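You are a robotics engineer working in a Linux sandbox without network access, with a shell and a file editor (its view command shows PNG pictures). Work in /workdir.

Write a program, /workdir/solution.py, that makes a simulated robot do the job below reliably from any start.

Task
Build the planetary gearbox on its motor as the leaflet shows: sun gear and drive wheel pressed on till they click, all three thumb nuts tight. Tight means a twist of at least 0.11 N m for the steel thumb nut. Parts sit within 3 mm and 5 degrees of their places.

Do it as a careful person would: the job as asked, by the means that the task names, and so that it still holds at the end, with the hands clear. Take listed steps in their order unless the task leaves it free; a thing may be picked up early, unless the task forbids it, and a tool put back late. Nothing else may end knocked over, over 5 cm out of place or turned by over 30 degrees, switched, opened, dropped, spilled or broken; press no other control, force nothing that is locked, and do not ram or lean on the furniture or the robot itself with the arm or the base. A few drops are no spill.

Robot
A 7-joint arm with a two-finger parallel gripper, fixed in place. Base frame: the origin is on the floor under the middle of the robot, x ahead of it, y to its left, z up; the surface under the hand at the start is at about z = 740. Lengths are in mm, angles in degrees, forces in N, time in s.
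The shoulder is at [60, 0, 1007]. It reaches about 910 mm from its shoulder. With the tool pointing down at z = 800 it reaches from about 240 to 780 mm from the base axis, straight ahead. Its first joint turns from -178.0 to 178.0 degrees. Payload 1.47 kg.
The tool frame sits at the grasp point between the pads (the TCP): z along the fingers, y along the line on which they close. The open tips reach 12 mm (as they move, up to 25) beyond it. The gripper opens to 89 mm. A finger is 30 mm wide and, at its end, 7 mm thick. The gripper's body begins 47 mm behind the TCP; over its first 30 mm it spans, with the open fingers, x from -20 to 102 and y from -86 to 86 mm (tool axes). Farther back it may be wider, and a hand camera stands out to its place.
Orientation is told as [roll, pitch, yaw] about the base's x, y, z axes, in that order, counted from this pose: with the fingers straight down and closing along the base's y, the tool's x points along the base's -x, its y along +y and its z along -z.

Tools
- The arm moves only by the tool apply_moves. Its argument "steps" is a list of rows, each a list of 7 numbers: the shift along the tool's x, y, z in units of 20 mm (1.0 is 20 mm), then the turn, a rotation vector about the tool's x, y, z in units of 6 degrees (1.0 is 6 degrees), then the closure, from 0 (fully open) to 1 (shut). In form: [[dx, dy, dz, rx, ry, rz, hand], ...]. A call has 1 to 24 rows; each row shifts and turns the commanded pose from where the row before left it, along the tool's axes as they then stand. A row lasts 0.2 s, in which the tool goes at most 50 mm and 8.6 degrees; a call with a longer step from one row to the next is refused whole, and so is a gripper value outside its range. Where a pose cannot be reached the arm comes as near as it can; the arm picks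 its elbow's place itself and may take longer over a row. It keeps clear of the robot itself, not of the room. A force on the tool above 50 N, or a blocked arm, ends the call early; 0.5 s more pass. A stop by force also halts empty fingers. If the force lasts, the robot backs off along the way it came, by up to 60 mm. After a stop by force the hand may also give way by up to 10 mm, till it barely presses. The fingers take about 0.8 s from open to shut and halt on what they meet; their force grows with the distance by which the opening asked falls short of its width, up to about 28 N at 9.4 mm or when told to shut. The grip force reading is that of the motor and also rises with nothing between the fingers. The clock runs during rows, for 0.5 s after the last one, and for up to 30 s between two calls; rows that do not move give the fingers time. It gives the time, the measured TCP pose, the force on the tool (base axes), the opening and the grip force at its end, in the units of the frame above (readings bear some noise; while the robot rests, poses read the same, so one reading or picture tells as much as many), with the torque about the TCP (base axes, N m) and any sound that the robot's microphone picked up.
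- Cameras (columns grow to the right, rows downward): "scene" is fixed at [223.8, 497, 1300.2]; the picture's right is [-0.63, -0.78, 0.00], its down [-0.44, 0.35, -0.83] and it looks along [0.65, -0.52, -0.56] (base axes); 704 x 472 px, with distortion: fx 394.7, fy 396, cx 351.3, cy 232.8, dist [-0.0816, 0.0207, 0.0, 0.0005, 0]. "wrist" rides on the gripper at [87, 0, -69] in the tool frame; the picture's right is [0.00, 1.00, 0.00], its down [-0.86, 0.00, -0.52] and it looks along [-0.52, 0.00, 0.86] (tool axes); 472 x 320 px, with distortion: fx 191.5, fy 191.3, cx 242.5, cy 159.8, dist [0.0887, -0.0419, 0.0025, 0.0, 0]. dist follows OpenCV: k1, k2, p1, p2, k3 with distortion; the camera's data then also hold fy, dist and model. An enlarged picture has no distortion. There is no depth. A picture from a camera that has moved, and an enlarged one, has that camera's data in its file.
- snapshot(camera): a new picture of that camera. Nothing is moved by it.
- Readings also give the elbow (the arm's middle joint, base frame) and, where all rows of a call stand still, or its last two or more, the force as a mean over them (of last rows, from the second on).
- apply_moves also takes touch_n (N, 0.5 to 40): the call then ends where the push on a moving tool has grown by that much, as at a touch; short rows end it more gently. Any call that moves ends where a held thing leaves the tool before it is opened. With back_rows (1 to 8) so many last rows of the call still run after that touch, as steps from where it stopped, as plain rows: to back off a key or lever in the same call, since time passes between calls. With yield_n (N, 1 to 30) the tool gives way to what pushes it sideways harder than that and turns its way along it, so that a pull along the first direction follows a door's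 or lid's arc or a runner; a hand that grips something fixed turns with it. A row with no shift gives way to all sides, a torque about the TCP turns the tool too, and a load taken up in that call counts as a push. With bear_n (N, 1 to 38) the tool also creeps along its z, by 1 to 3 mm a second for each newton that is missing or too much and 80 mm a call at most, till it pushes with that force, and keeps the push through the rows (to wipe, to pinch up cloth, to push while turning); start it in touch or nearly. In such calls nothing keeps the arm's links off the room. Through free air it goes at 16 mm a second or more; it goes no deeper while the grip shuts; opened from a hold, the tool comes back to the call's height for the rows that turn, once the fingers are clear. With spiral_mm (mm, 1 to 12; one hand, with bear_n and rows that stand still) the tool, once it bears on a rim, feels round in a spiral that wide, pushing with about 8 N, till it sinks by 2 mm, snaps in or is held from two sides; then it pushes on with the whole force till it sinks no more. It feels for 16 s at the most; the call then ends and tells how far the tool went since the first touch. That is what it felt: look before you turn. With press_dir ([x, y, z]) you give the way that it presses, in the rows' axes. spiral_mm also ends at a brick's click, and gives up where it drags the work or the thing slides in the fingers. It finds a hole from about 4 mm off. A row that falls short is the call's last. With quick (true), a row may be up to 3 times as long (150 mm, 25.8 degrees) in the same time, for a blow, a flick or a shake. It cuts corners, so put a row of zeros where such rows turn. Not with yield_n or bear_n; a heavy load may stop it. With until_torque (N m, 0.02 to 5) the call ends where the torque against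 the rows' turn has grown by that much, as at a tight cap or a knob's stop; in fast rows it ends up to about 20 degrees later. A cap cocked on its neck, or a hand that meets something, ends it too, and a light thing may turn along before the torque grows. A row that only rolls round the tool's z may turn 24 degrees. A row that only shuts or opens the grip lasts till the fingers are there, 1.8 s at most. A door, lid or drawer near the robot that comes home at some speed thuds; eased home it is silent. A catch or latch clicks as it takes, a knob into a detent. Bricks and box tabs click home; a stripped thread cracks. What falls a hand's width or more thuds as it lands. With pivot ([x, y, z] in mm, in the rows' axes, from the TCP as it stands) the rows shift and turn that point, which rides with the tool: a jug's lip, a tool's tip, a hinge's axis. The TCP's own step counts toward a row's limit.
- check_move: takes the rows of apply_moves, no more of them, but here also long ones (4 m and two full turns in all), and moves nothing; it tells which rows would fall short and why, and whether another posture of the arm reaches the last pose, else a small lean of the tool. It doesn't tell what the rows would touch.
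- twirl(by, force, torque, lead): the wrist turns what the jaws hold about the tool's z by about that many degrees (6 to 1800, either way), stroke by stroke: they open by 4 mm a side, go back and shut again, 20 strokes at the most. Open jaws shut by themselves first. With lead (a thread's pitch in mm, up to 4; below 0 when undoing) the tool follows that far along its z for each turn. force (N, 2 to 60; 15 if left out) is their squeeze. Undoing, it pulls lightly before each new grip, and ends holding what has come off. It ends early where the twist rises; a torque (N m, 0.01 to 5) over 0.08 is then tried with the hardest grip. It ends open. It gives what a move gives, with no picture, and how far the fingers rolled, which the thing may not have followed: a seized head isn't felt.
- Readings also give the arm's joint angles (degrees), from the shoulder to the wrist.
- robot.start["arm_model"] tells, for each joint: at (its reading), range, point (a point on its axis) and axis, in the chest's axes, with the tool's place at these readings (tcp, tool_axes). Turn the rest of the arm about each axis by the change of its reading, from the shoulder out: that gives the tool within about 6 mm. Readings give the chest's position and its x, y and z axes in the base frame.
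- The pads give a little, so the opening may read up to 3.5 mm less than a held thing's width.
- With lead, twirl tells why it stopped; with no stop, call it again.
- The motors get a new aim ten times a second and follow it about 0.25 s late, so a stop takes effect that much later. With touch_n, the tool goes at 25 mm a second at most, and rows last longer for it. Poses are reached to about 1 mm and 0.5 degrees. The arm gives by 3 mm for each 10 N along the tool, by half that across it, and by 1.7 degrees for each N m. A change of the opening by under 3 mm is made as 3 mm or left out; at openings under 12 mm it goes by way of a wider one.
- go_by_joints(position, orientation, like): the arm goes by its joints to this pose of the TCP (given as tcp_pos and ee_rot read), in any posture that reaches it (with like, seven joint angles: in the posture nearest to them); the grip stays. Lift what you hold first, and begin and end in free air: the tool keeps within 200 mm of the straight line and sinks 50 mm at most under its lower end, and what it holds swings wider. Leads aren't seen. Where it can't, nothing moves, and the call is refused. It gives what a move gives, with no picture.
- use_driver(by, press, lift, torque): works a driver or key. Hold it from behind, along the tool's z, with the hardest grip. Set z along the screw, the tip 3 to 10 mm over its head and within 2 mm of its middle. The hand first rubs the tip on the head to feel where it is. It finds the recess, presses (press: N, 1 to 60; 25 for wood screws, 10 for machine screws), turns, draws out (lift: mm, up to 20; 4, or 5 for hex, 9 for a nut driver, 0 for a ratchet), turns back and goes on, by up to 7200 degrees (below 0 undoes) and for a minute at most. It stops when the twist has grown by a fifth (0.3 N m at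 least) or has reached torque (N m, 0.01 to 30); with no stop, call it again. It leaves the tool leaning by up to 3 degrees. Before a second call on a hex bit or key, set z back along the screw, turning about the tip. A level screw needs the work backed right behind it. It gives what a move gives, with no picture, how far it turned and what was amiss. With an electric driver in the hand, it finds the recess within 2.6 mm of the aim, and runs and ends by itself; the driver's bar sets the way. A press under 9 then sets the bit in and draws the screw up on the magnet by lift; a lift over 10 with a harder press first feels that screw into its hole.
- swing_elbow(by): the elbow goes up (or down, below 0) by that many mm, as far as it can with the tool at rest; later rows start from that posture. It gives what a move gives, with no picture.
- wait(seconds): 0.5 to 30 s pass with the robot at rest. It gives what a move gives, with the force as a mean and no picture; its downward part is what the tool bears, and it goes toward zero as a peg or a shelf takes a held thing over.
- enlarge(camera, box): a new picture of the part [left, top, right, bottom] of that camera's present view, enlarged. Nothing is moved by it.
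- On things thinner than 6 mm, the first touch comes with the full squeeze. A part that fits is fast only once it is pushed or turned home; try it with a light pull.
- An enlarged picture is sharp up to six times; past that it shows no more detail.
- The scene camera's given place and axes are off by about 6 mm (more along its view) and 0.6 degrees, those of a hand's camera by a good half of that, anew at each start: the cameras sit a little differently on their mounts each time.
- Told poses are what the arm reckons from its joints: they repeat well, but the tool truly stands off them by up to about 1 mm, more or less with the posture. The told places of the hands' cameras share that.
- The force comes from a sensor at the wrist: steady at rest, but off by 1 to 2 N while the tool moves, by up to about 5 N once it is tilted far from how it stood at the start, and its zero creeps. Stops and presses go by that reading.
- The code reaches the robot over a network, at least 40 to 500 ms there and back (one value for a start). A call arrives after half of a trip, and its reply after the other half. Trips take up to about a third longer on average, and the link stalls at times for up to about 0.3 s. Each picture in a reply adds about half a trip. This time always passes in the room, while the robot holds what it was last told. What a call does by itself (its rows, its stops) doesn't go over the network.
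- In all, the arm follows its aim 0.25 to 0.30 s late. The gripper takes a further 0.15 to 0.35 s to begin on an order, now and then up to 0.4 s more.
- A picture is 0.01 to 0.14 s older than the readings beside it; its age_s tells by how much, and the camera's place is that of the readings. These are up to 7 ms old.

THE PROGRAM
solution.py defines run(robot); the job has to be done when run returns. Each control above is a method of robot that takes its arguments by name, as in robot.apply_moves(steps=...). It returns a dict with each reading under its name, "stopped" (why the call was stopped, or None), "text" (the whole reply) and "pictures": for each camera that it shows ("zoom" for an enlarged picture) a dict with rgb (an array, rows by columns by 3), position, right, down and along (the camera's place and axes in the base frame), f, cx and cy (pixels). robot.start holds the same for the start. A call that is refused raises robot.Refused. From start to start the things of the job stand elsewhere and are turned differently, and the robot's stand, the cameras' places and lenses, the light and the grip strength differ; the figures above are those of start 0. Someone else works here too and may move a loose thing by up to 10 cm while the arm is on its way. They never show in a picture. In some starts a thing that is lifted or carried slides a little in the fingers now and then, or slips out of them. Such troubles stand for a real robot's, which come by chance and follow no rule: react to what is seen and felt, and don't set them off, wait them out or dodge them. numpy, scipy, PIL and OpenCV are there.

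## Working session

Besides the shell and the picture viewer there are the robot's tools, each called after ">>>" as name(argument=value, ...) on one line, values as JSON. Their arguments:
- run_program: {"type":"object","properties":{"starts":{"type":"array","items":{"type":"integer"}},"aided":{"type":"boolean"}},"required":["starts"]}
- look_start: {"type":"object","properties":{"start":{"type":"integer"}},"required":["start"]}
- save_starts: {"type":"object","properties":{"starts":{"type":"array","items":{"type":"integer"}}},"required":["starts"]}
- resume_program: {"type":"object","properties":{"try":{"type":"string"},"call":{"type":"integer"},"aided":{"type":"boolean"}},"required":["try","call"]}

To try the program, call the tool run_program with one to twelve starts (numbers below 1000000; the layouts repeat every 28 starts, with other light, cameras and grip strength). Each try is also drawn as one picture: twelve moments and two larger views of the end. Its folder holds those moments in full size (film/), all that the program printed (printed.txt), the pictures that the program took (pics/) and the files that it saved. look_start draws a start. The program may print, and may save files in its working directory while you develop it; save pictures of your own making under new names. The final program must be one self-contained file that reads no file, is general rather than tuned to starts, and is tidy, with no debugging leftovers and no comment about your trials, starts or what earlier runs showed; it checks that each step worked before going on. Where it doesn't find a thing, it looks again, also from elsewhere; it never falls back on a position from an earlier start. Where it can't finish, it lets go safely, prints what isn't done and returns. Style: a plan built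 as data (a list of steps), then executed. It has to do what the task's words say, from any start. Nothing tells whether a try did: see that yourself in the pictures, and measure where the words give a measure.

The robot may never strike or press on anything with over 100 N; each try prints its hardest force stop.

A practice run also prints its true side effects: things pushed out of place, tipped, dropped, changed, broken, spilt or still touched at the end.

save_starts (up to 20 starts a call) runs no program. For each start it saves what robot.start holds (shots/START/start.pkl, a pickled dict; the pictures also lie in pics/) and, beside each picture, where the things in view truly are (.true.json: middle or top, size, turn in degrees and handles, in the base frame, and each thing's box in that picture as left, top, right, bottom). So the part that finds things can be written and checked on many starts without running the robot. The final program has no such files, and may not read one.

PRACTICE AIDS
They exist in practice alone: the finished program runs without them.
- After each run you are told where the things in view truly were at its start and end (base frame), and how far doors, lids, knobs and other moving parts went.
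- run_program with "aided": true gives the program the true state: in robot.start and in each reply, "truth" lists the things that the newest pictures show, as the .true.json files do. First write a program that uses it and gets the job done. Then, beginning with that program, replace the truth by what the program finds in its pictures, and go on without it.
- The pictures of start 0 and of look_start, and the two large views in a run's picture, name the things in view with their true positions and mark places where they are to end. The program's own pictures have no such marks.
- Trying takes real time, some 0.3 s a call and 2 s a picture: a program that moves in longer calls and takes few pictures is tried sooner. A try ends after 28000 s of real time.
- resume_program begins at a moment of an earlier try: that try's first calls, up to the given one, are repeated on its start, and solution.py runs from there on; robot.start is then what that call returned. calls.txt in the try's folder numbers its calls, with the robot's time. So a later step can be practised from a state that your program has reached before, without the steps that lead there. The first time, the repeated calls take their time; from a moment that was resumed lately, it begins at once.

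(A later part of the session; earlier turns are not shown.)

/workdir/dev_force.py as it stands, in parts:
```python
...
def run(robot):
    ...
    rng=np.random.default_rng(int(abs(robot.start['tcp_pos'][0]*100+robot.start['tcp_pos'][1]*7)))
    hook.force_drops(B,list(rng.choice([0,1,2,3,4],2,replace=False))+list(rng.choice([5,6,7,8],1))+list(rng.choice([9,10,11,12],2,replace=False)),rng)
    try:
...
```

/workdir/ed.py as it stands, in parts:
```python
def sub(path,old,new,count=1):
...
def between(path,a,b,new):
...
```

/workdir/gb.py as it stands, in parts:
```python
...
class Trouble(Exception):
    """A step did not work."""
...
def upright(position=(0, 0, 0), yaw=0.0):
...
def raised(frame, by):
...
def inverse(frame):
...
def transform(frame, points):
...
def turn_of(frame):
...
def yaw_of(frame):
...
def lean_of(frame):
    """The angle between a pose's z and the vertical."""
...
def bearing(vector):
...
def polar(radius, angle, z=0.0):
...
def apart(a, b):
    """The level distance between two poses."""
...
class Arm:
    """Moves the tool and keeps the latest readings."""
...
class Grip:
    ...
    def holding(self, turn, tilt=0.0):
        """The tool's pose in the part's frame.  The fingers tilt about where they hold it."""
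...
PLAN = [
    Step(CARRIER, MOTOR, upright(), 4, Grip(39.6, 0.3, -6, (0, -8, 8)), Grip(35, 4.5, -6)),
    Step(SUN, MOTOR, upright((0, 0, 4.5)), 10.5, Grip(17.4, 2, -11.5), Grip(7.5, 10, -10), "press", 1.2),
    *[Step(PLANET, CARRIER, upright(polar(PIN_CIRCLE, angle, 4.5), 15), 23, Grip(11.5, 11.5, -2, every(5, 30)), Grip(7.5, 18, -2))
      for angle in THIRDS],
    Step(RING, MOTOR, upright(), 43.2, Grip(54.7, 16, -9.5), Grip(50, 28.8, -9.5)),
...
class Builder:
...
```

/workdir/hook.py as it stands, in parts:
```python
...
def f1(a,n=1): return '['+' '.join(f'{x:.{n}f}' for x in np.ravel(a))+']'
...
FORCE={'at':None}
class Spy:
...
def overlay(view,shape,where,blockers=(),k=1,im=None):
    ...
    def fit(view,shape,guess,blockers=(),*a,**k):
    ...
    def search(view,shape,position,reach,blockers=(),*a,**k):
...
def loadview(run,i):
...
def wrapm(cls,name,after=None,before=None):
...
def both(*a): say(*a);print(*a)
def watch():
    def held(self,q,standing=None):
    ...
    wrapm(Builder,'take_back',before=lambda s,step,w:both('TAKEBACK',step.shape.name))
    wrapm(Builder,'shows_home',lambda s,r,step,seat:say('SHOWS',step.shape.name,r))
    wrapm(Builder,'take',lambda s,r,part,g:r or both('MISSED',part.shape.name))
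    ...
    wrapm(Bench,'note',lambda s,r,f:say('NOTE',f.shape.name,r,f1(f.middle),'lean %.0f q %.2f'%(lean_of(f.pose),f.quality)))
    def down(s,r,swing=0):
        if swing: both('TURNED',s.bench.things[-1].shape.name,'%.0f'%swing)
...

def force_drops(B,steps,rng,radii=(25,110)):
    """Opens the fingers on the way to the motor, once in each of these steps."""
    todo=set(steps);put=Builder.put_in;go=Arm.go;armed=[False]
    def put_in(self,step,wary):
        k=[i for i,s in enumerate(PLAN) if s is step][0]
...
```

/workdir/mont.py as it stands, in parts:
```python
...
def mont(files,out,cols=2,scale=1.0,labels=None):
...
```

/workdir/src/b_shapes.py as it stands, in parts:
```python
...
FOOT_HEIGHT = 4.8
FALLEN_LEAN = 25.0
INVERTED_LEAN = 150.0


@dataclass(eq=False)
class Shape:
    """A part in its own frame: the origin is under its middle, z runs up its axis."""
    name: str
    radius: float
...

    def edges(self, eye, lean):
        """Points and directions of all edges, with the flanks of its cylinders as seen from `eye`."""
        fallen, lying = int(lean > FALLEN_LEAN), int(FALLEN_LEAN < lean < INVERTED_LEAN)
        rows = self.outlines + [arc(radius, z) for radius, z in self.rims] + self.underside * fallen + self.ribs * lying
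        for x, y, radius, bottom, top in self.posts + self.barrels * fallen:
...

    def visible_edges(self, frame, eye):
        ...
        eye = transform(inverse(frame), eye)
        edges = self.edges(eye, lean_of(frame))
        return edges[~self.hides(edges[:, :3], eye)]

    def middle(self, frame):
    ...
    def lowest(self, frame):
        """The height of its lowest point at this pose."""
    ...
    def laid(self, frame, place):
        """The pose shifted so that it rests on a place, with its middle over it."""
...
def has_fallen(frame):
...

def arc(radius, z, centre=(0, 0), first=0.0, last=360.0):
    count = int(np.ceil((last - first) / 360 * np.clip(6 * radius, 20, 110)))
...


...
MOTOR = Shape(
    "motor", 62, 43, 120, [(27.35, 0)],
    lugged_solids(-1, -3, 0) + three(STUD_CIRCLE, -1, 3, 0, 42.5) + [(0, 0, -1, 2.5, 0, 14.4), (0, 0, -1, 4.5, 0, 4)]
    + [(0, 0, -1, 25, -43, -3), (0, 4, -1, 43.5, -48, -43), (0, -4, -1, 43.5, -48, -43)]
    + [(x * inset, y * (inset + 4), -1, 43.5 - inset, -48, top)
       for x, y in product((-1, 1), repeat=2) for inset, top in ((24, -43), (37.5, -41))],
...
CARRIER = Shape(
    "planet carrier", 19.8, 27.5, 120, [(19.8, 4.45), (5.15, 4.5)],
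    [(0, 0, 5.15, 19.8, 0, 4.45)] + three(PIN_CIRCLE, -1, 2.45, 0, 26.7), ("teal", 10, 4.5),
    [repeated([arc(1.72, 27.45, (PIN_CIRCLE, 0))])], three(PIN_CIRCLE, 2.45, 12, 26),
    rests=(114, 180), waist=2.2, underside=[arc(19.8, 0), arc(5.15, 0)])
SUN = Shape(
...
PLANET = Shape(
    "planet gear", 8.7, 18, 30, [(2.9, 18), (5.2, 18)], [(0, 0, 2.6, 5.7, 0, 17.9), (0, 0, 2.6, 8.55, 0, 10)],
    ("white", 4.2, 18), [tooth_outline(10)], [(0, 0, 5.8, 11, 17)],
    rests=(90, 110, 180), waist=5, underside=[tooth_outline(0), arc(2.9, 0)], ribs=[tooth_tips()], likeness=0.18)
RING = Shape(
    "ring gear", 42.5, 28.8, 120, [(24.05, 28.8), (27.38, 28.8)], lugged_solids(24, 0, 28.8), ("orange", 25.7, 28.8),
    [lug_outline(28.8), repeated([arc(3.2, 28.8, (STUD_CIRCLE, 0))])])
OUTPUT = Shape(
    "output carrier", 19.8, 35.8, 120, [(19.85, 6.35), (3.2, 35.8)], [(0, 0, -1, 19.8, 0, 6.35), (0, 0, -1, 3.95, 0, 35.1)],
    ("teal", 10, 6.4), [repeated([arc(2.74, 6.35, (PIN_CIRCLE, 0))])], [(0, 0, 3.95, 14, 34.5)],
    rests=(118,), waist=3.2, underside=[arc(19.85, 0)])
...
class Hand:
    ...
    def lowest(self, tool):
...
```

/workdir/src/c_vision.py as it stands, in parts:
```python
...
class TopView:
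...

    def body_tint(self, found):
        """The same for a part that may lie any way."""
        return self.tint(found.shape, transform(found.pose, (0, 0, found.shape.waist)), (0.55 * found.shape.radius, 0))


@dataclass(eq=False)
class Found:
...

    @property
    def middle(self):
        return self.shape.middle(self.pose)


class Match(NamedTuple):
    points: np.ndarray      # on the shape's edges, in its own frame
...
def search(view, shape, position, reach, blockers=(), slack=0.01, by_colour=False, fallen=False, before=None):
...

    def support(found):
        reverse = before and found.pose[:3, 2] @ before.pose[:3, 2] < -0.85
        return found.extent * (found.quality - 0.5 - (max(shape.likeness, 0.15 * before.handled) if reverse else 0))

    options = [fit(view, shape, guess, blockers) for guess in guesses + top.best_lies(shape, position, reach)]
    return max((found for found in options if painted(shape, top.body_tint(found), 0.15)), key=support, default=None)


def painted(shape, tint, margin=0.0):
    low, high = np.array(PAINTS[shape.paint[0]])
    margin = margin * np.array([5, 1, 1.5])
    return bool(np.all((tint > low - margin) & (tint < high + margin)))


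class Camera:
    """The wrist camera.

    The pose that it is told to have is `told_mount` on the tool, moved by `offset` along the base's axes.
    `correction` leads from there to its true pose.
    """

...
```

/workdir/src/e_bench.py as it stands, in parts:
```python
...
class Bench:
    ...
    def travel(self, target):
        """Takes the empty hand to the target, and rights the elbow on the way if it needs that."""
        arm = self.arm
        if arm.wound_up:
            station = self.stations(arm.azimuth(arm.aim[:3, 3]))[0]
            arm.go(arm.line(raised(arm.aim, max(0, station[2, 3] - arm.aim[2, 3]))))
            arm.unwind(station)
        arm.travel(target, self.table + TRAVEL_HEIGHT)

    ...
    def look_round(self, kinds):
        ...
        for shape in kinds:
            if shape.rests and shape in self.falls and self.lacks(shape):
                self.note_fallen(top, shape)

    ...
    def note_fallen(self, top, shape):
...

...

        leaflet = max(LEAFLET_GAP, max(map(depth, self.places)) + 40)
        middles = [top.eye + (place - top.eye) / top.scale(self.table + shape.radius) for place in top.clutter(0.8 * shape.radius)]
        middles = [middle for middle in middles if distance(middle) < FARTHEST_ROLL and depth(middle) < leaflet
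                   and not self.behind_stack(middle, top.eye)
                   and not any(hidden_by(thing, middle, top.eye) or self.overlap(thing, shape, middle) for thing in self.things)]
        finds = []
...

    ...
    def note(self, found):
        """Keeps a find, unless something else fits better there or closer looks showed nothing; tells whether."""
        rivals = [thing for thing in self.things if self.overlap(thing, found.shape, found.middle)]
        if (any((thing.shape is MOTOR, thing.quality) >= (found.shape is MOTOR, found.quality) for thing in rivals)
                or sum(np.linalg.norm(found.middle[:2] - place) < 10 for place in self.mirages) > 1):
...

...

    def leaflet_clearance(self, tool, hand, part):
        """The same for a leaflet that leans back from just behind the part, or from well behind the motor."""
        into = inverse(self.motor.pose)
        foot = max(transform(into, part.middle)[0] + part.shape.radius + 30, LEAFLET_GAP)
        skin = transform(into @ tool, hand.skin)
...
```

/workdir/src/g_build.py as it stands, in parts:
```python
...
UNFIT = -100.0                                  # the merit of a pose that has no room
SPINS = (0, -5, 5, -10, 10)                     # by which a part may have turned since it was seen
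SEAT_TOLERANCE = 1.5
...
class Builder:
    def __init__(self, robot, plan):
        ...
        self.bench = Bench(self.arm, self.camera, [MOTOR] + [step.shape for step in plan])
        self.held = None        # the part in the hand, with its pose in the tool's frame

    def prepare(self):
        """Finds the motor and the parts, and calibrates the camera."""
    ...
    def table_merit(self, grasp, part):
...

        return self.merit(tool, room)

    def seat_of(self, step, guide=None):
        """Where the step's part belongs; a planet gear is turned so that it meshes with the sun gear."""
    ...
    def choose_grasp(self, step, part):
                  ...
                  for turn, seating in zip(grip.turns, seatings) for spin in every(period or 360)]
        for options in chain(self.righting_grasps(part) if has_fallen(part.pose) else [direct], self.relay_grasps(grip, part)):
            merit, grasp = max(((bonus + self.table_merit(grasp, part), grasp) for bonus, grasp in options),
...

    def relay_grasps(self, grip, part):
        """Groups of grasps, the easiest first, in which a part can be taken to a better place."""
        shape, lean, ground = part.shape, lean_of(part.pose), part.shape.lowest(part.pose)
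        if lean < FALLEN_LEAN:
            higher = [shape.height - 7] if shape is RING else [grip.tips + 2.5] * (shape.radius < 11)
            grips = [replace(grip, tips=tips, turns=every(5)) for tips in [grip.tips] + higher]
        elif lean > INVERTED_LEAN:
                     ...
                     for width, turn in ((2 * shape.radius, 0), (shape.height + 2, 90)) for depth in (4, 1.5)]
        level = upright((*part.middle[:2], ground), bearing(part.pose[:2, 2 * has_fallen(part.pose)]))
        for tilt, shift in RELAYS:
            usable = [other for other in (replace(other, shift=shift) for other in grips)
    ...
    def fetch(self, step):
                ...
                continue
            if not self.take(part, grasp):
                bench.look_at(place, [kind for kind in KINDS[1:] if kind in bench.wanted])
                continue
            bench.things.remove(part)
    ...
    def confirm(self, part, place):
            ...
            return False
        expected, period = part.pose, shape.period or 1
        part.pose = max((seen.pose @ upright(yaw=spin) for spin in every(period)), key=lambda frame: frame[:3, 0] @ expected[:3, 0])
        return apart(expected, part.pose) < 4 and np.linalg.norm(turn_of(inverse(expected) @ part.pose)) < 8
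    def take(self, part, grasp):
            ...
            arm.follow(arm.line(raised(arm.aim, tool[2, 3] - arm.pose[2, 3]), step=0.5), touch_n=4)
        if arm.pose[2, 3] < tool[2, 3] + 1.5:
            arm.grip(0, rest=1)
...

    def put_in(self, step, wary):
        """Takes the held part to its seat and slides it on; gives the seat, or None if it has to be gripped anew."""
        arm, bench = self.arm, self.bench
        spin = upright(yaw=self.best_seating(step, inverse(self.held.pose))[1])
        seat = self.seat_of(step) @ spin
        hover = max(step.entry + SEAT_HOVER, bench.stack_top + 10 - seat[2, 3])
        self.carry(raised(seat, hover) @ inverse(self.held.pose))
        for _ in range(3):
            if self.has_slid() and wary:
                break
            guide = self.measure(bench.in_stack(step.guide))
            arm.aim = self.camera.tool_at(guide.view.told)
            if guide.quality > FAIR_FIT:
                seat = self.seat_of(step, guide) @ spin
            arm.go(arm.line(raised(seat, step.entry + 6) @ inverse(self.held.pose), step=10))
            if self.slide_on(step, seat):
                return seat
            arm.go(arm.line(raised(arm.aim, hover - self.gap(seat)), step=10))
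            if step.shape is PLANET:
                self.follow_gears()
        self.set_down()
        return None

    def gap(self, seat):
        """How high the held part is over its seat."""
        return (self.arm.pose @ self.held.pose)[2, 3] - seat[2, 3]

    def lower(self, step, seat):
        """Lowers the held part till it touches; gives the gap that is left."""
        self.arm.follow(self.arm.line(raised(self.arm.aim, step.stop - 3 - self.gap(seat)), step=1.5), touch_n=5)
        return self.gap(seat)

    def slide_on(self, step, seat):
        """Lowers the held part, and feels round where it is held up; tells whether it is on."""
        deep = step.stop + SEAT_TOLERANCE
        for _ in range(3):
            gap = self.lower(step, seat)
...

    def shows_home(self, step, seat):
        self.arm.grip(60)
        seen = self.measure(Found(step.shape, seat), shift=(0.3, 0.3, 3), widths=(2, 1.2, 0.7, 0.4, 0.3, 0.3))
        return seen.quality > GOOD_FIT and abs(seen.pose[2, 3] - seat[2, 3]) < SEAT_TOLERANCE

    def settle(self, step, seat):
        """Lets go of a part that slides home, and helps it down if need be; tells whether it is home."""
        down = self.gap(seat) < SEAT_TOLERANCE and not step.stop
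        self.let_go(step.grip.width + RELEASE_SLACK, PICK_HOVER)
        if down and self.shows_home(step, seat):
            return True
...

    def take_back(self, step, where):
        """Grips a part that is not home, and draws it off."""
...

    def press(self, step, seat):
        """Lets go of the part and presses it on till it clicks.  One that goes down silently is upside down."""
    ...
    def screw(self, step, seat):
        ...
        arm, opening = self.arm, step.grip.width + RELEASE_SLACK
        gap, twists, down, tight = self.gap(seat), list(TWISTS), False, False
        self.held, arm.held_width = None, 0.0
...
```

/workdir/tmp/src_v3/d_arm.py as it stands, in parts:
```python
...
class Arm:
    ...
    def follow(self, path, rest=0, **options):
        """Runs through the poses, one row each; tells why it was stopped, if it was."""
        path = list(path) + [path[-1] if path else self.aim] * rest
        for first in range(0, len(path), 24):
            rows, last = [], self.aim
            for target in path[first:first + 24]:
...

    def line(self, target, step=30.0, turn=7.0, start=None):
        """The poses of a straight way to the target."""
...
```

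```bash
cd /workdir; sed -n '/^DROP ring gear \[/,$p' runs/023_start189/log.txt | grep -v "^#" | cut -c1-150 | head -16; sed -n '/^DROP output carrier \[/,$p' runs/023_start195/log.txt | grep -v "^#" | cut -c1-150 | head -14;  sed -n '/^DROP sun gear \[/,$p' runs/023_start196/log.txt | grep -v "^#" | cut -c1-150 | head -14
```

```text
DROP ring gear [('[46 -90 16]', 5)]
   search ring gear v[443] [634.50 -41.35 743.76] yaw 10.8 lean 0 q 0.55 n 375
NOTE ring gear True [634.5 -41.3 758.2] lean 0 q 0.55
GRASP ring gear True tilt -0 swing 0 wrist 15
   search ring gear v[445] [634.72 -41.43 740.43] yaw 11.0 lean 0 q 0.47 n 341
CONFIRM ring gear False False [634.5 -41.3 754.8] lean 0 to 61 true [643.0, -40.0, 756.0] 5 -79.0
   search ring gear v[453] [634.18 -41.84 742.00] yaw 10.8 lean 0 q 0.86 n 378
NOTE ring gear True [634.2 -41.8 756.4] lean 0 q 0.86
GRASP ring gear True tilt -0 swing 0 wrist 15
   search ring gear v[455] [634.89 -41.51 740.43] yaw 11.0 lean 0 q 0.47 n 342
CONFIRM ring gear False False [634.2 -41.8 754.8] lean 0 to 101 true [643.0, -40.0, 756.0] 5 -79.0
   search ring gear v[463] [633.95 -41.45 742.01] yaw 10.8 lean 0 q 0.85 n 378
NOTE ring gear False [634.0 -41.4 756.4] lean 0 q 0.85
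   search ring gear v[471] [634.13 -41.87 741.57] yaw 10.9 lean 0 q 0.82 n 331
NOTE ring gear False [634.1 -41.9 756.0] lean 0 q 0.82
   search ring gear v[479] [633.20 -42.18 741.48] yaw 10.7 lean 0 q 0.84 n 379
DROP output carrier [('[58 -19 20]', 9)]
   search output carrier v[252] [655.84 79.95 743.26] yaw 12.3 lean 0 q 0.25 n 176
   search output carrier v[253] none
   search output carrier v[254] none
   search output carrier v[262] [656.90 80.20 740.38] yaw 11.5 lean 0 q 0.25 n 133
   search output carrier v[270] [655.77 79.93 741.53] yaw 11.6 lean 0 q 0.24 n 190
   search output carrier v[271] [651.26 69.69 742.30] yaw 79.9 lean 0 q 0.17 n 190
   search output carrier v[279] [552.83 -575.92 740.60] yaw 35.0 lean 0 q 0.24 n 197
   search output carrier v[287] [619.21 68.78 765.39] yaw 142.0 lean 118 q 0.35 n 214
   search output carrier v[288] [635.59 76.60 760.59] yaw 17.7 lean 118 q 0.35 n 149
   search output carrier v[296] none
   search output carrier v[297] none
   search output carrier v[313] [562.46 -569.67 739.29] yaw 72.5 lean 0 q 0.21 n 203
   search output carrier v[314] [625.53 -569.85 740.03] yaw 75.2 lean 0 q 0.21 n 210
DROP sun gear [('[7 -12 57]', 180)]
   search sun gear v[103] none
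   search sun gear v[104] none
   search sun gear v[105] none
   search sun gear v[106] none
   search sun gear v[107] none
   search sun gear v[108] [593.58 -28.91 748.57] yaw 75.5 lean 90 q 0.51 n 210
   search sun gear v[109] [637.50 -79.99 748.57] yaw -85.5 lean 90 q 0.45 n 221
   search sun gear v[110] none
   search sun gear v[111] none
   search sun gear v[112] none
NOTE sun gear False [598.4 -30.2 748.6] lean 90 q 0.51
NOTE sun gear True [632.5 -80.4 748.6] lean 90 q 0.45
GRASP sun gear False tilt 0 swing 0 wrist -7
```

```bash
cd /workdir; python3 - <<'E'
from ed import *
sub('src/b_shapes.py',"rests=(114, 180), waist=2.2","rests=(96, 114, 180), waist=2.2")
sub('src/b_shapes.py',"FALLEN_LEAN = 25.0\n","ASKEW_LEAN = 3.0\nFALLEN_LEAN = 35.0\n")
f='src/c_vision.py'
between(f,"    def body_tint(self, found):","\n\n@dataclass(eq=False)\nclass Found",'''    def body_tint(self, found):
        """The same for a part that may lie any way."""
        radius, z = (0.55 * found.shape.radius, found.shape.waist) if has_fallen(found.pose) else found.shape.paint[1:]
        return self.tint(found.shape, transform(found.pose, (0, 0, z)), (radius, 0))
''')
between(f,"    def support(found):","\n\ndef painted",'''    def support(found):
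        reverse = before and found.pose[:3, 2] @ before.pose[:3, 2] < -0.85
        doubt = max(shape.likeness, 0.15 * before.handled) if reverse else 0.1 * is_askew(found.pose)
        return found.extent * (found.quality - 0.5 - doubt)

    expected = [before.pose] if before and has_fallen(before.pose) else []
    options = [fit(view, shape, guess, blockers) for guess in guesses + expected + top.best_lies(shape, position, reach)]
    if shape.radius > 15 and all(found.quality < 0.7 for found in options):
        options += chain(*(fits_askew(view, shape, guess, blockers) for guess in guesses[:2]))
    return max((found for found in options if painted(shape, top.body_tint(found), 0.15)), key=support, default=None)


def fits_askew(view, shape, guess, blockers):
    """Fits of a broad part that has come to rest with one side on something else."""
    for lean, way in product((8, 20), range(0, 360, 45)):
        tipped = shape.laid(pose(turn=polar(lean, way)) @ guess, guess[:3, 3])
        found = fit(view, shape, tipped, blockers, (5, 5, 2), (6, 6, 8), widths=(4, 3, 2, 1.2, 0.7, 0.4, 0.3))
        if is_askew(found.pose):
            yield found
''')
sub('src/b_shapes.py','''def arc(radius, z, centre''','''def is_askew(frame):
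    return bool(ASKEW_LEAN < lean_of(frame) <= FALLEN_LEAN)


def arc(radius, z, centre''')
f='src/d_arm.py'
sub(f,'''        path = list(path) + [path[-1] if path else self.aim] * rest
''','''        path = list(path) + [path[-1] if path else self.aim] * rest
        path = [part for start, end in zip([self.aim] + path, path) for part in self.in_rows(start, end)]
''')
sub(f,'''    def line(self, target, step=30.0''','''    def in_rows(self, start, end):
        """The poses of a step, split up if it is too long for one row."""
        step = inverse(start) @ end
        only_rolls = np.allclose(step[:3, 2:], np.eye(4)[:3, 2:])
        return self.line(end, 49.0, 23.9 if only_rolls else 8.5, start)

    def line(self, target, step=30.0''')
f='src/e_bench.py'
sub(f,"if shape.rests and shape in self.falls and self.lacks(shape):","if shape in self.falls and self.lacks(shape):")
sub(f,'''        middles = [top.eye + (place - top.eye) / top.scale(self.table + shape.radius) for place in top.clutter(0.8 * shape.radius)]
''','''        others = [thing for thing in self.things if thing.shape.bulk >= shape.bulk]
        middles = [top.eye + (place - top.eye) / top.scale(self.table + min(shape.radius, shape.height))
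                   for place in top.clutter(0.8 * shape.radius)]
''')
sub(f,"self.overlap(thing, shape, middle) for thing in self.things)]","self.overlap(thing, shape, middle) for thing in others)]")
sub(f,"(thing.shape is MOTOR, thing.quality) >= (found.shape is MOTOR, found.quality)","(thing.shape.bulk, thing.quality) >= (found.shape.bulk, found.quality)")
sub(f,"Keeps a find, unless something else fits better there or closer looks showed nothing; tells whether.","Keeps a find, unless a bulkier thing or a better fit is there, or closer looks showed nothing; tells whether.")
sub(f,"def leaflet_clearance(self, tool, hand, part):","def leaflet_clearance(self, tool, hand, part, gap=30.0):")
sub(f,"The same for a leaflet that leans back from just behind the part, or from well behind the motor.","The same for a leaflet that leans back from a gap behind the part, or from well behind the motor.")
sub(f,"part.shape.radius + 30, LEAFLET_GAP)","part.shape.radius + gap, LEAFLET_GAP)")
sub('src/b_shapes.py','''    def edges(self, eye, lean):''','''    @property
    def bulk(self):
        """2 for the motor, 1 for the parts with lugs, 0 for the rest."""
        return self.radius // 30

    def edges(self, eye, lean):''')
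f='src/g_build.py'
sub(f,"SPINS = (0,","RISKY = -20.0                                   # that of one which may meet something unseen\nSPINS = (0,")
sub(f,"with its pose in the tool's frame\n","with its pose in the tool's frame\n        self.misses = []        # the tool's poses at which a grasp failed\n")
sub(f,'''        return self.merit(tool, room)

    def seat_of''','''        risks = [part.shape in bench.falls and bench.leaflet_clearance(tool, wide, part, gap=0) < 0]
        risks += [apart(miss, tool) < 20 and np.linalg.norm(turn_of(inverse(miss) @ tool)) < 25 for miss in self.misses]
        return self.merit(tool, room) + RISKY * sum(risks)

    def seat_of''')
between(f,"        for options in chain(self.righting_grasps(part)","    def relay_grasps(",'''        first = self.righting_grasps(part) if has_fallen(part.pose) else [] if is_askew(part.pose) else [direct]
        best = UNFIT / 2, None
        for options in chain(first, self.relay_grasps(grip, part)):
            best = max([best] + [(bonus + self.table_merit(grasp, part), grasp) for bonus, grasp in options],
                       key=lambda option: option[0])
            if best[0] > RISKY / 2:
                break
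        return best[1]

''')
sub(f,'''        if lean < FALLEN_LEAN:
            higher = [shape.height - 7] if shape is RING else [grip.tips + 2.5] * (shape.radius < 11)
''','''        level = upright((*part.middle[:2], ground), bearing(part.pose[:2, 2]))
        if not has_fallen(part.pose):
            level = raised(upright(transform(part.pose, (0, 0, grip.tips)), yaw_of(part.pose)), -grip.tips)
            higher = [shape.height - 7] if shape is RING else [grip.tips + 2.5] * (shape.radius < 11)
''')
sub(f,'''        level = upright((*part.middle[:2], ground), bearing(part.pose[:2, 2 * has_fallen(part.pose)]))
''','')
sub(f,'''            if not self.take(part, grasp):
                bench.look_at''','''            if not self.take(part, grasp):
                self.misses.append(part.pose @ grasp.holding)
                bench.look_at''')
sub(f,"expected, period = part.pose, shape.period or 1\n","expected, period = part.pose, 1 if has_fallen(seen.pose) and shape is not CARRIER else shape.period or 1\n")
sub(f,"if arm.pose[2, 3] < tool[2, 3] + 1.5:","if arm.pose[2, 3] < tool[2, 3] + (1.5 if grasp.direct else 5):")
between(f,"    def put_in(","    def gap(",'''    def put_in(self, step, wary):
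        """Takes the held part to its seat and slides it on; gives the seat, or None if it has to be gripped anew."""
        arm, bench = self.arm, self.bench
        spin = upright(yaw=self.best_seating(step, inverse(self.held.pose))[1])
        seat = self.seat_of(step) @ spin
        hover = max(step.entry + SEAT_HOVER, bench.stack_top + 10 - seat[2, 3])
        above = raised(seat, hover) @ inverse(self.held.pose)
        try:
            self.carry(above)
            for _ in range(3):
                if self.has_slid() and wary:
                    break
                guide = self.measure(bench.in_stack(step.guide))
                arm.aim = self.camera.tool_at(guide.view.told)
                if guide.quality > FAIR_FIT:
                    seat = self.seat_of(step, guide) @ spin
                arm.go(arm.line(raised(seat, step.entry + 6) @ inverse(self.held.pose), step=10))
                if self.slide_on(step, seat):
                    return seat
                arm.go(arm.line(raised(arm.aim, hover - self.gap(seat)), step=10))
                if step.shape is PLANET:
                    self.follow_gears()
            self.set_down()
            return None
        except Dropped:
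            if apart(arm.pose, above) < 40 and self.fell_on(step, seat, above):
                return seat
            raise

    def fell_on(self, step, seat, above):
        """Tells whether a part that has left the fingers over its seat has gone on by itself."""
        self.let_go(step.grip.width + RELEASE_SLACK, max(0.0, above[2, 3] - self.arm.aim[2, 3]))
        self.arm.go(self.arm.line(above))
        return any(self.shows_at(step, raised(seat, gap)) for gap in np.arange(0, step.entry + 2, 2 * SEAT_TOLERANCE))

''')
sub(f,'''        self.arm.follow(self.arm.line(raised(self.arm.aim, step.stop - 3 - self.gap(seat)), step=1.5), touch_n=5)
        return self.gap(seat)
''','''        arm = self.arm
        arm.follow(arm.line(raised(arm.aim, step.stop - 3 - self.gap(seat)), step=1.5), touch_n=5)
        if arm.opening < arm.held_width - 3:
            raise Dropped
        return self.gap(seat)
''')
sub(f,'''    def shows_home(self, step, seat):
        self.arm.grip(60)
        seen = self.measure(Found(step.shape, seat), shift=(0.3, 0.3, 3), widths=(2, 1.2, 0.7, 0.4, 0.3, 0.3))
        return seen.quality > GOOD_FIT and abs(seen.pose[2, 3] - seat[2, 3]) < SEAT_TOLERANCE
''','''    def shows_at(self, step, where):
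        self.arm.grip(60)
        seen = self.measure(Found(step.shape, where), shift=(0.3, 0.3, 3), widths=(2, 1.2, 0.7, 0.4, 0.3, 0.3))
        return seen.quality > GOOD_FIT and abs(seen.pose[2, 3] - where[2, 3]) < SEAT_TOLERANCE
''')
sub(f,"self.shows_home(","self.shows_at(",9)
sub(f,"down = self.gap(seat) < SEAT_TOLERANCE and not step.stop","down = self.held and self.gap(seat) < SEAT_TOLERANCE and not step.stop")
between(f,"    def take_back(","    def press(",'''    def grip_at(self, step, where):
        """Grips a part that is over its seat; tells whether that worked."""
        grasp = Grasp(step.grip.width, step.grip.holding(yaw_of(self.arm.aim) - yaw_of(where)), True)
        self.arm.grip(grasp.width + RELEASE_SLACK)
        return self.take(Found(step.shape, where), grasp)

    def take_back(self, step, where):
        """Draws off a part that is not home."""
        arm = self.arm
        if not self.grip_at(step, where) or arm.follow(arm.line(raised(arm.aim, step.entry + SEAT_HOVER), step=3), touch_n=15):
            self.let_go(step.grip.width + RELEASE_SLACK, PICK_HOVER)
            raise Trouble(f"the {step.shape.name} sticks, and is not known to be home")

''')
sub(f,'''        gap, twists, down, tight = self.gap(seat)''','''        if not (self.held or self.grip_at(step, raised(seat, self.push(step, seat)))):
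            raise Dropped
        gap, twists, down, tight = self.gap(seat)''')
sub(f,'''        if step.shape is PLANET:
            self.follow_gears()
        for attempt''','''        self.misses.clear()
        if step.shape is PLANET:
            self.follow_gears()
        for attempt''')
sub('hook.py',"'shows_home'","'shows_at'")
E
./build.sh; cat > t15.py <<'E'
from hook import *
from mont import mont
import time
T=[('023_start189',445,RING,(634.5,-41.5),16),('023_start189',453,RING,(630,-48),45),('023_start189',443,RING,(630,-48),45),('023_start195',252,OUTPUT,(655,80),23),('023_start195',262,OUTPUT,(655,80),23),('023_start195',270,OUTPUT,(655,80),23),('023_start188',114,CARRIER,(521,-130),16),('023_start188',132,CARRIER,(521,-130),23),('023_start199',157,CARRIER,(587,-175),16)]
ims=[];lab=[]
for run,i,sh,p,reach in T:
    v=loadview('runs/'+run,i);t0=time.time()
    r=search(v,sh,(p[0],p[1],740.3),reach,[(Hand(v.w),v.tool)],fallen=True)
    print(i,sh.name,f1(r.middle),'low %.1f lean %.0f to %.0f q %.2f s %.0f  %.1fs'%(sh.lowest(r.pose),lean_of(r.pose),bearing(r.pose[:2,2]),r.quality,r.extent,time.time()-t0))
    ims.append(overlay(v,sh,r.pose,k=1));lab.append(f'{i} {r.quality:.2f}')
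mont(ims,'tmp/o.png',cols=3,labels=lab)
E
python3 t15.py
```

```text
445 ring gear [634.8 -42.5 757.2] low 740.5 lean 5 to 74 q 0.88 s 344  0.7s
453 ring gear [634.0 -41.8 754.7] low 740.3 lean 0 to 66 q 0.74 s 378  0.1s
443 ring gear [634.1 -43.2 757.1] low 740.3 lean 5 to 67 q 0.89 s 378  1.4s
252 output carrier [653.9 80.6 760.5] low 739.7 lean 9 to 0 q 0.83 s 200  3.4s
262 output carrier [653.9 80.2 759.7] low 738.9 lean 9 to 2 q 0.84 s 165  3.0s
270 output carrier [653.3 80.5 759.8] low 739.4 lean 8 to -9 q 0.87 s 189  3.5s
114 planet carrier [520.6 -131.8 759.0] low 740.3 lean 96 to -15 q 0.72 s 259  4.1s
132 planet carrier [519.2 -132.4 759.0] low 740.3 lean 96 to -15 q 0.54 s 219  8.9s
157 planet carrier [586.1 -176.2 759.0] low 740.3 lean 96 to -18 q 0.49 s 259  4.1s
```

View /workdir/tmp/o.png

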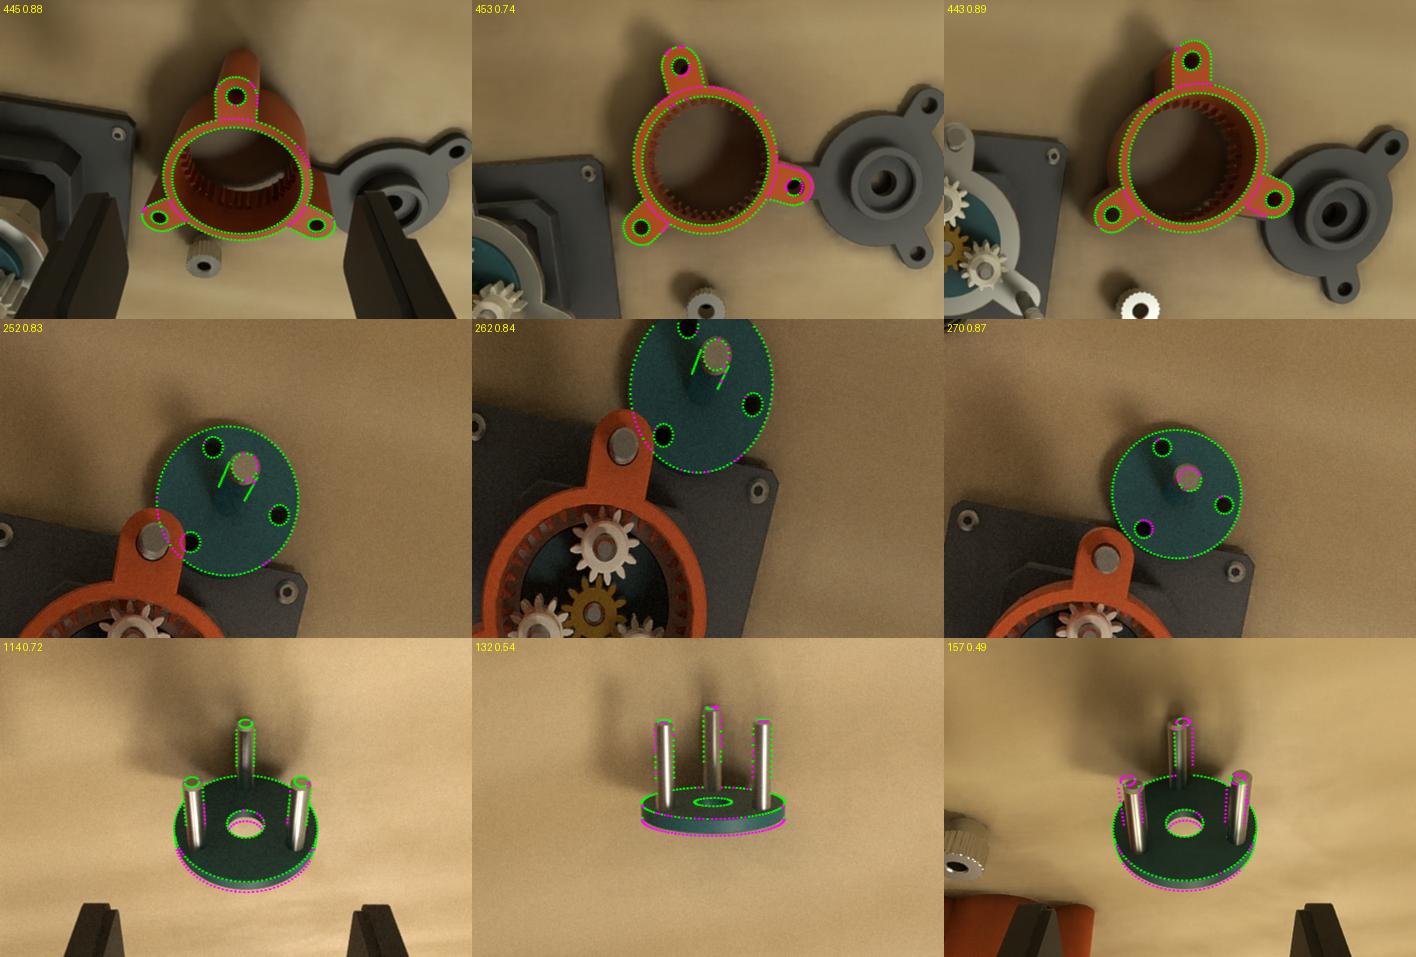

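```bash
cd /workdir; python3 - <<'E'
from ed import *
f='src/c_vision.py'
sub(f,'''    options = [fit(view, shape, guess, blockers) for guess in guesses + expected + top.best_lies(shape, position, reach)]
''','''    options = [fit(view, shape, guess, blockers, turn=(4 if shape.period and lies(guess) else 0.01, 0.01, 5),
                   heading=bearing(guess[:2, 2])) for guess in guesses + expected + top.best_lies(shape, position, reach)]
''')
f='src/b_shapes.py'
sub(f,'''def is_askew(frame):''','''def lies(frame):
    return bool(FALLEN_LEAN < lean_of(frame) < INVERTED_LEAN)


def is_askew(frame):''')
sub(f,'''    def edges(self, eye, lean):''','''    def edges(self, eye, fallen, lying):''')
sub(f,'''        fallen, lying = int(lean > FALLEN_LEAN), int(FALLEN_LEAN < lean < INVERTED_LEAN)
''','')
sub(f,"self.edges(eye, lean_of(frame))","self.edges(eye, has_fallen(frame), lies(frame))")
E
./build.sh; cat > t16.py <<'E'
from hook import *
T=[('023_start188',114,CARRIER,(521,-130),16),('023_start188',132,CARRIER,(521,-130),16),('023_start199',157,CARRIER,(587,-175),16),('023_start199',122,CARRIER,(648,11),16)]
for z,r in ((0,19.8),(0.5,19.8),(1.0,19.8),(1.4,19.8),(0.5,19.5)):
  CARRIER.underside=[arc(r,z),arc(5.15,z)];out=[]
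  for run,i,sh,p,reach in T:
    v=loadview('runs/'+run,i)
    r=search(v,sh,(p[0],p[1],740.3),6,[(Hand(v.w),v.tool)],fallen=True);out.append('%.0f %.2f'%(lean_of(r.pose),r.quality))
  print(z,out)
E
python3 t16.py; python3 t10.py
```

```text
0 ['96 0.72', '96 0.55', '96 0.48', '180 0.68']
0.5 ['96 0.78', '96 0.68', '96 0.56', '180 0.81']
1.0 ['96 0.88', '96 0.65', '96 0.51', '180 0.70']
1.4 ['96 0.90', '96 0.59', '96 0.52', '180 0.63']
0.5 ['96 0.85', '96 0.66', '96 0.39', '180 0.78']
88 steel thumb nut [-0.8 -0.6 0.5] lean 70 to 117 q 0.78 s 102  1.2s
91 steel thumb nut [0.0 -0.0 0.5] lean 70 to 116 q 0.89 s 99  1.0s
102 steel thumb nut [-0.2 -0.2 0.3] lean 0 to 161 q 0.89 s 74  1.1s
133 steel thumb nut [-0.9 -0.4 0.5] lean 70 to 171 q 0.77 s 100  1.2s
137 steel thumb nut [-0.1 -1.5 0.5] lean 70 to 170 q 0.58 s 102  1.2s
139 steel thumb nut [-0.8 -0.3 0.5] lean 70 to 171 q 0.63 s 103  1.3s
158 steel thumb nut [-1.0 0.1 0.3] lean 0 to 167 q 0.92 s 75  1.2s
197 planet gear [-0.9 -0.9 0.6] lean 110 to 75 q 0.77 s 178  10.2s
199 planet gear [-0.3 0.0 0.6] lean 110 to 76 q 0.81 s 160  6.6s
209 planet gear [0.4 -0.5 0.6] lean 110 to 29 q 0.74 s 174  6.4s
211 planet gear [0.6 -0.6 0.6] lean 110 to 31 q 0.77 s 165  5.7s
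220 planet gear [-0.6 -0.6 0.6] lean 110 to 30 q 0.75 s 181  7.5s
222 planet gear [0.7 -0.5 0.6] lean 110 to 30 q 0.74 s 165  5.2s
233 planet gear [-0.1 -0.9 0.6] lean 110 to 32 q 0.65 s 181  8.5s
244 planet gear [0.5 -0.4 0.7] lean 90 to 31 q 0.57 s 186  8.6s
253 planet gear [-0.1 -0.3 1.2] lean 0 to -152 q 0.95 s 147  5.7s
192 planet gear [-0.9 -1.2 1.2] lean 0 to -154 q 0.26 s 164  8.7s
83 steel thumb nut [1.3 1.1 0.5] lean 70 to -14 q 0.37 s 99  1.1s
84 steel thumb nut [2.3 1.9 0.5] lean 70 to 48 q 0.38 s 96  1.1s
```

```bash
cd /workdir; python3 - <<'E'
from ed import *
sub('src/b_shapes.py',"underside=[arc(19.8, 0), arc(5.15, 0)])","underside=[arc(19.8, 0.6), arc(5.15, 0.6)])")
between('hook.py',"def force_drops(",None,'''def force_drops(B,modes,rng,radii=(35,110)):
    """Opens the fingers once in each of these steps: low, high (near the motor) or over the seat."""
    todo=dict(modes);put=Builder.put_in;go=Arm.go;armed=[None,0]
    def put_in(self,step,wary):
        k=[i for i,s in enumerate(PLAN) if s is step][0]
        armed[:]=todo.pop(k,None),0;return put(self,step,wary)
    def go2(self,path):
        mode=armed[0];armed[1]+=1
        if mode and B.held and armed[1]==1+(mode=='seat'):
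            armed[0]=None;d=[apart(p@B.held.pose,B.bench.motor.pose) for p in path]
            if mode=='high':
                r0=rng.uniform(*radii);k=next((i for i,x in enumerate(d) if x<r0),int(np.argmin(d)))
            elif mode=='low':
                low=[i for i,p in enumerate(path) if B.lowest(p)<B.bench.table+50];k=int(rng.integers(0,max(1,max(low,default=1)-1)))
            else: k=int(rng.integers(0,len(path)))
            FORCE.update(at=k,closure=max(0,1-(self.opening+7)/89));both('FORCE',mode,B.held.shape.name,'r %.0f'%d[k])
        return go(self,path)
    Builder.put_in=put_in;Arm.go=go2
''')
sub('hook.py',"    def down(s,r,swing=0):","    wrapm(Builder,'fell_on',lambda s,r,step,seat,above:both('FELLON',step.shape.name,r))\n    def down(s,r,swing=0):")
sub('dev_force.py',"hook.force_drops(B,list(rng.choice([0,1,2,3,4],2,replace=False))+list(rng.choice([5,6,7,8],1))+list(rng.choice([9,10,11,12],2,replace=False)),rng)",
 "hook.force_drops(B,dict(zip(map(int,rng.permutation(13)),['low']*4+['seat']*3)),rng)")
E
./build.sh; cp dev_force.py solution.py; python3 t13.py 2 | head -8
```

```text
planet c 0 near D0 R12 | sides D0 R0 D0 D0 | far D0 R12
sun gear 0 near R28 R20 | sides D0 D0 D0 D0 | far D0 --
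sun gear 90 near R12 R12 | sides R12 S-11 R55 R28 | far S-11 --
planet g 0 near R12 D0 | sides D0 D0 R28 D0 | far R-22 --
planet g 90 near R12 R12 | sides R12 S-11 R12 R0 | far R55 R55
planet g 110 near R48 R12 | sides S12 R12 R12 S12 | far R20 --
planet g 180 near S-22 S-22 | sides S-22 S-22 S-22 S-22 | far S-22 R-12
ring gea 0 near R12 D0 | sides D0 D0 D0 D0 | far D0 R12
Traceback (most recent call last):
  File "/workdir/t13.py", line 20, in <module>
    print(sh.name[:8],lean,'near',*out[:2],'| sides',*out[2:6],'| far',*out[6:],flush=True)
    ~~~~~^^^^^^^^^^^^^^^^^^^^^^^^^^^^^^^^^^^^^^^^^^^^^^^^^^^^^^^^^^^^^^^^^^^^^^^^^^^^^^^^^^
BrokenPipeError: [Errno 32] Broken pipe
Exception ignored on flushing sys.stdout:
BrokenPipeError: [Errno 32] Broken pipe
```

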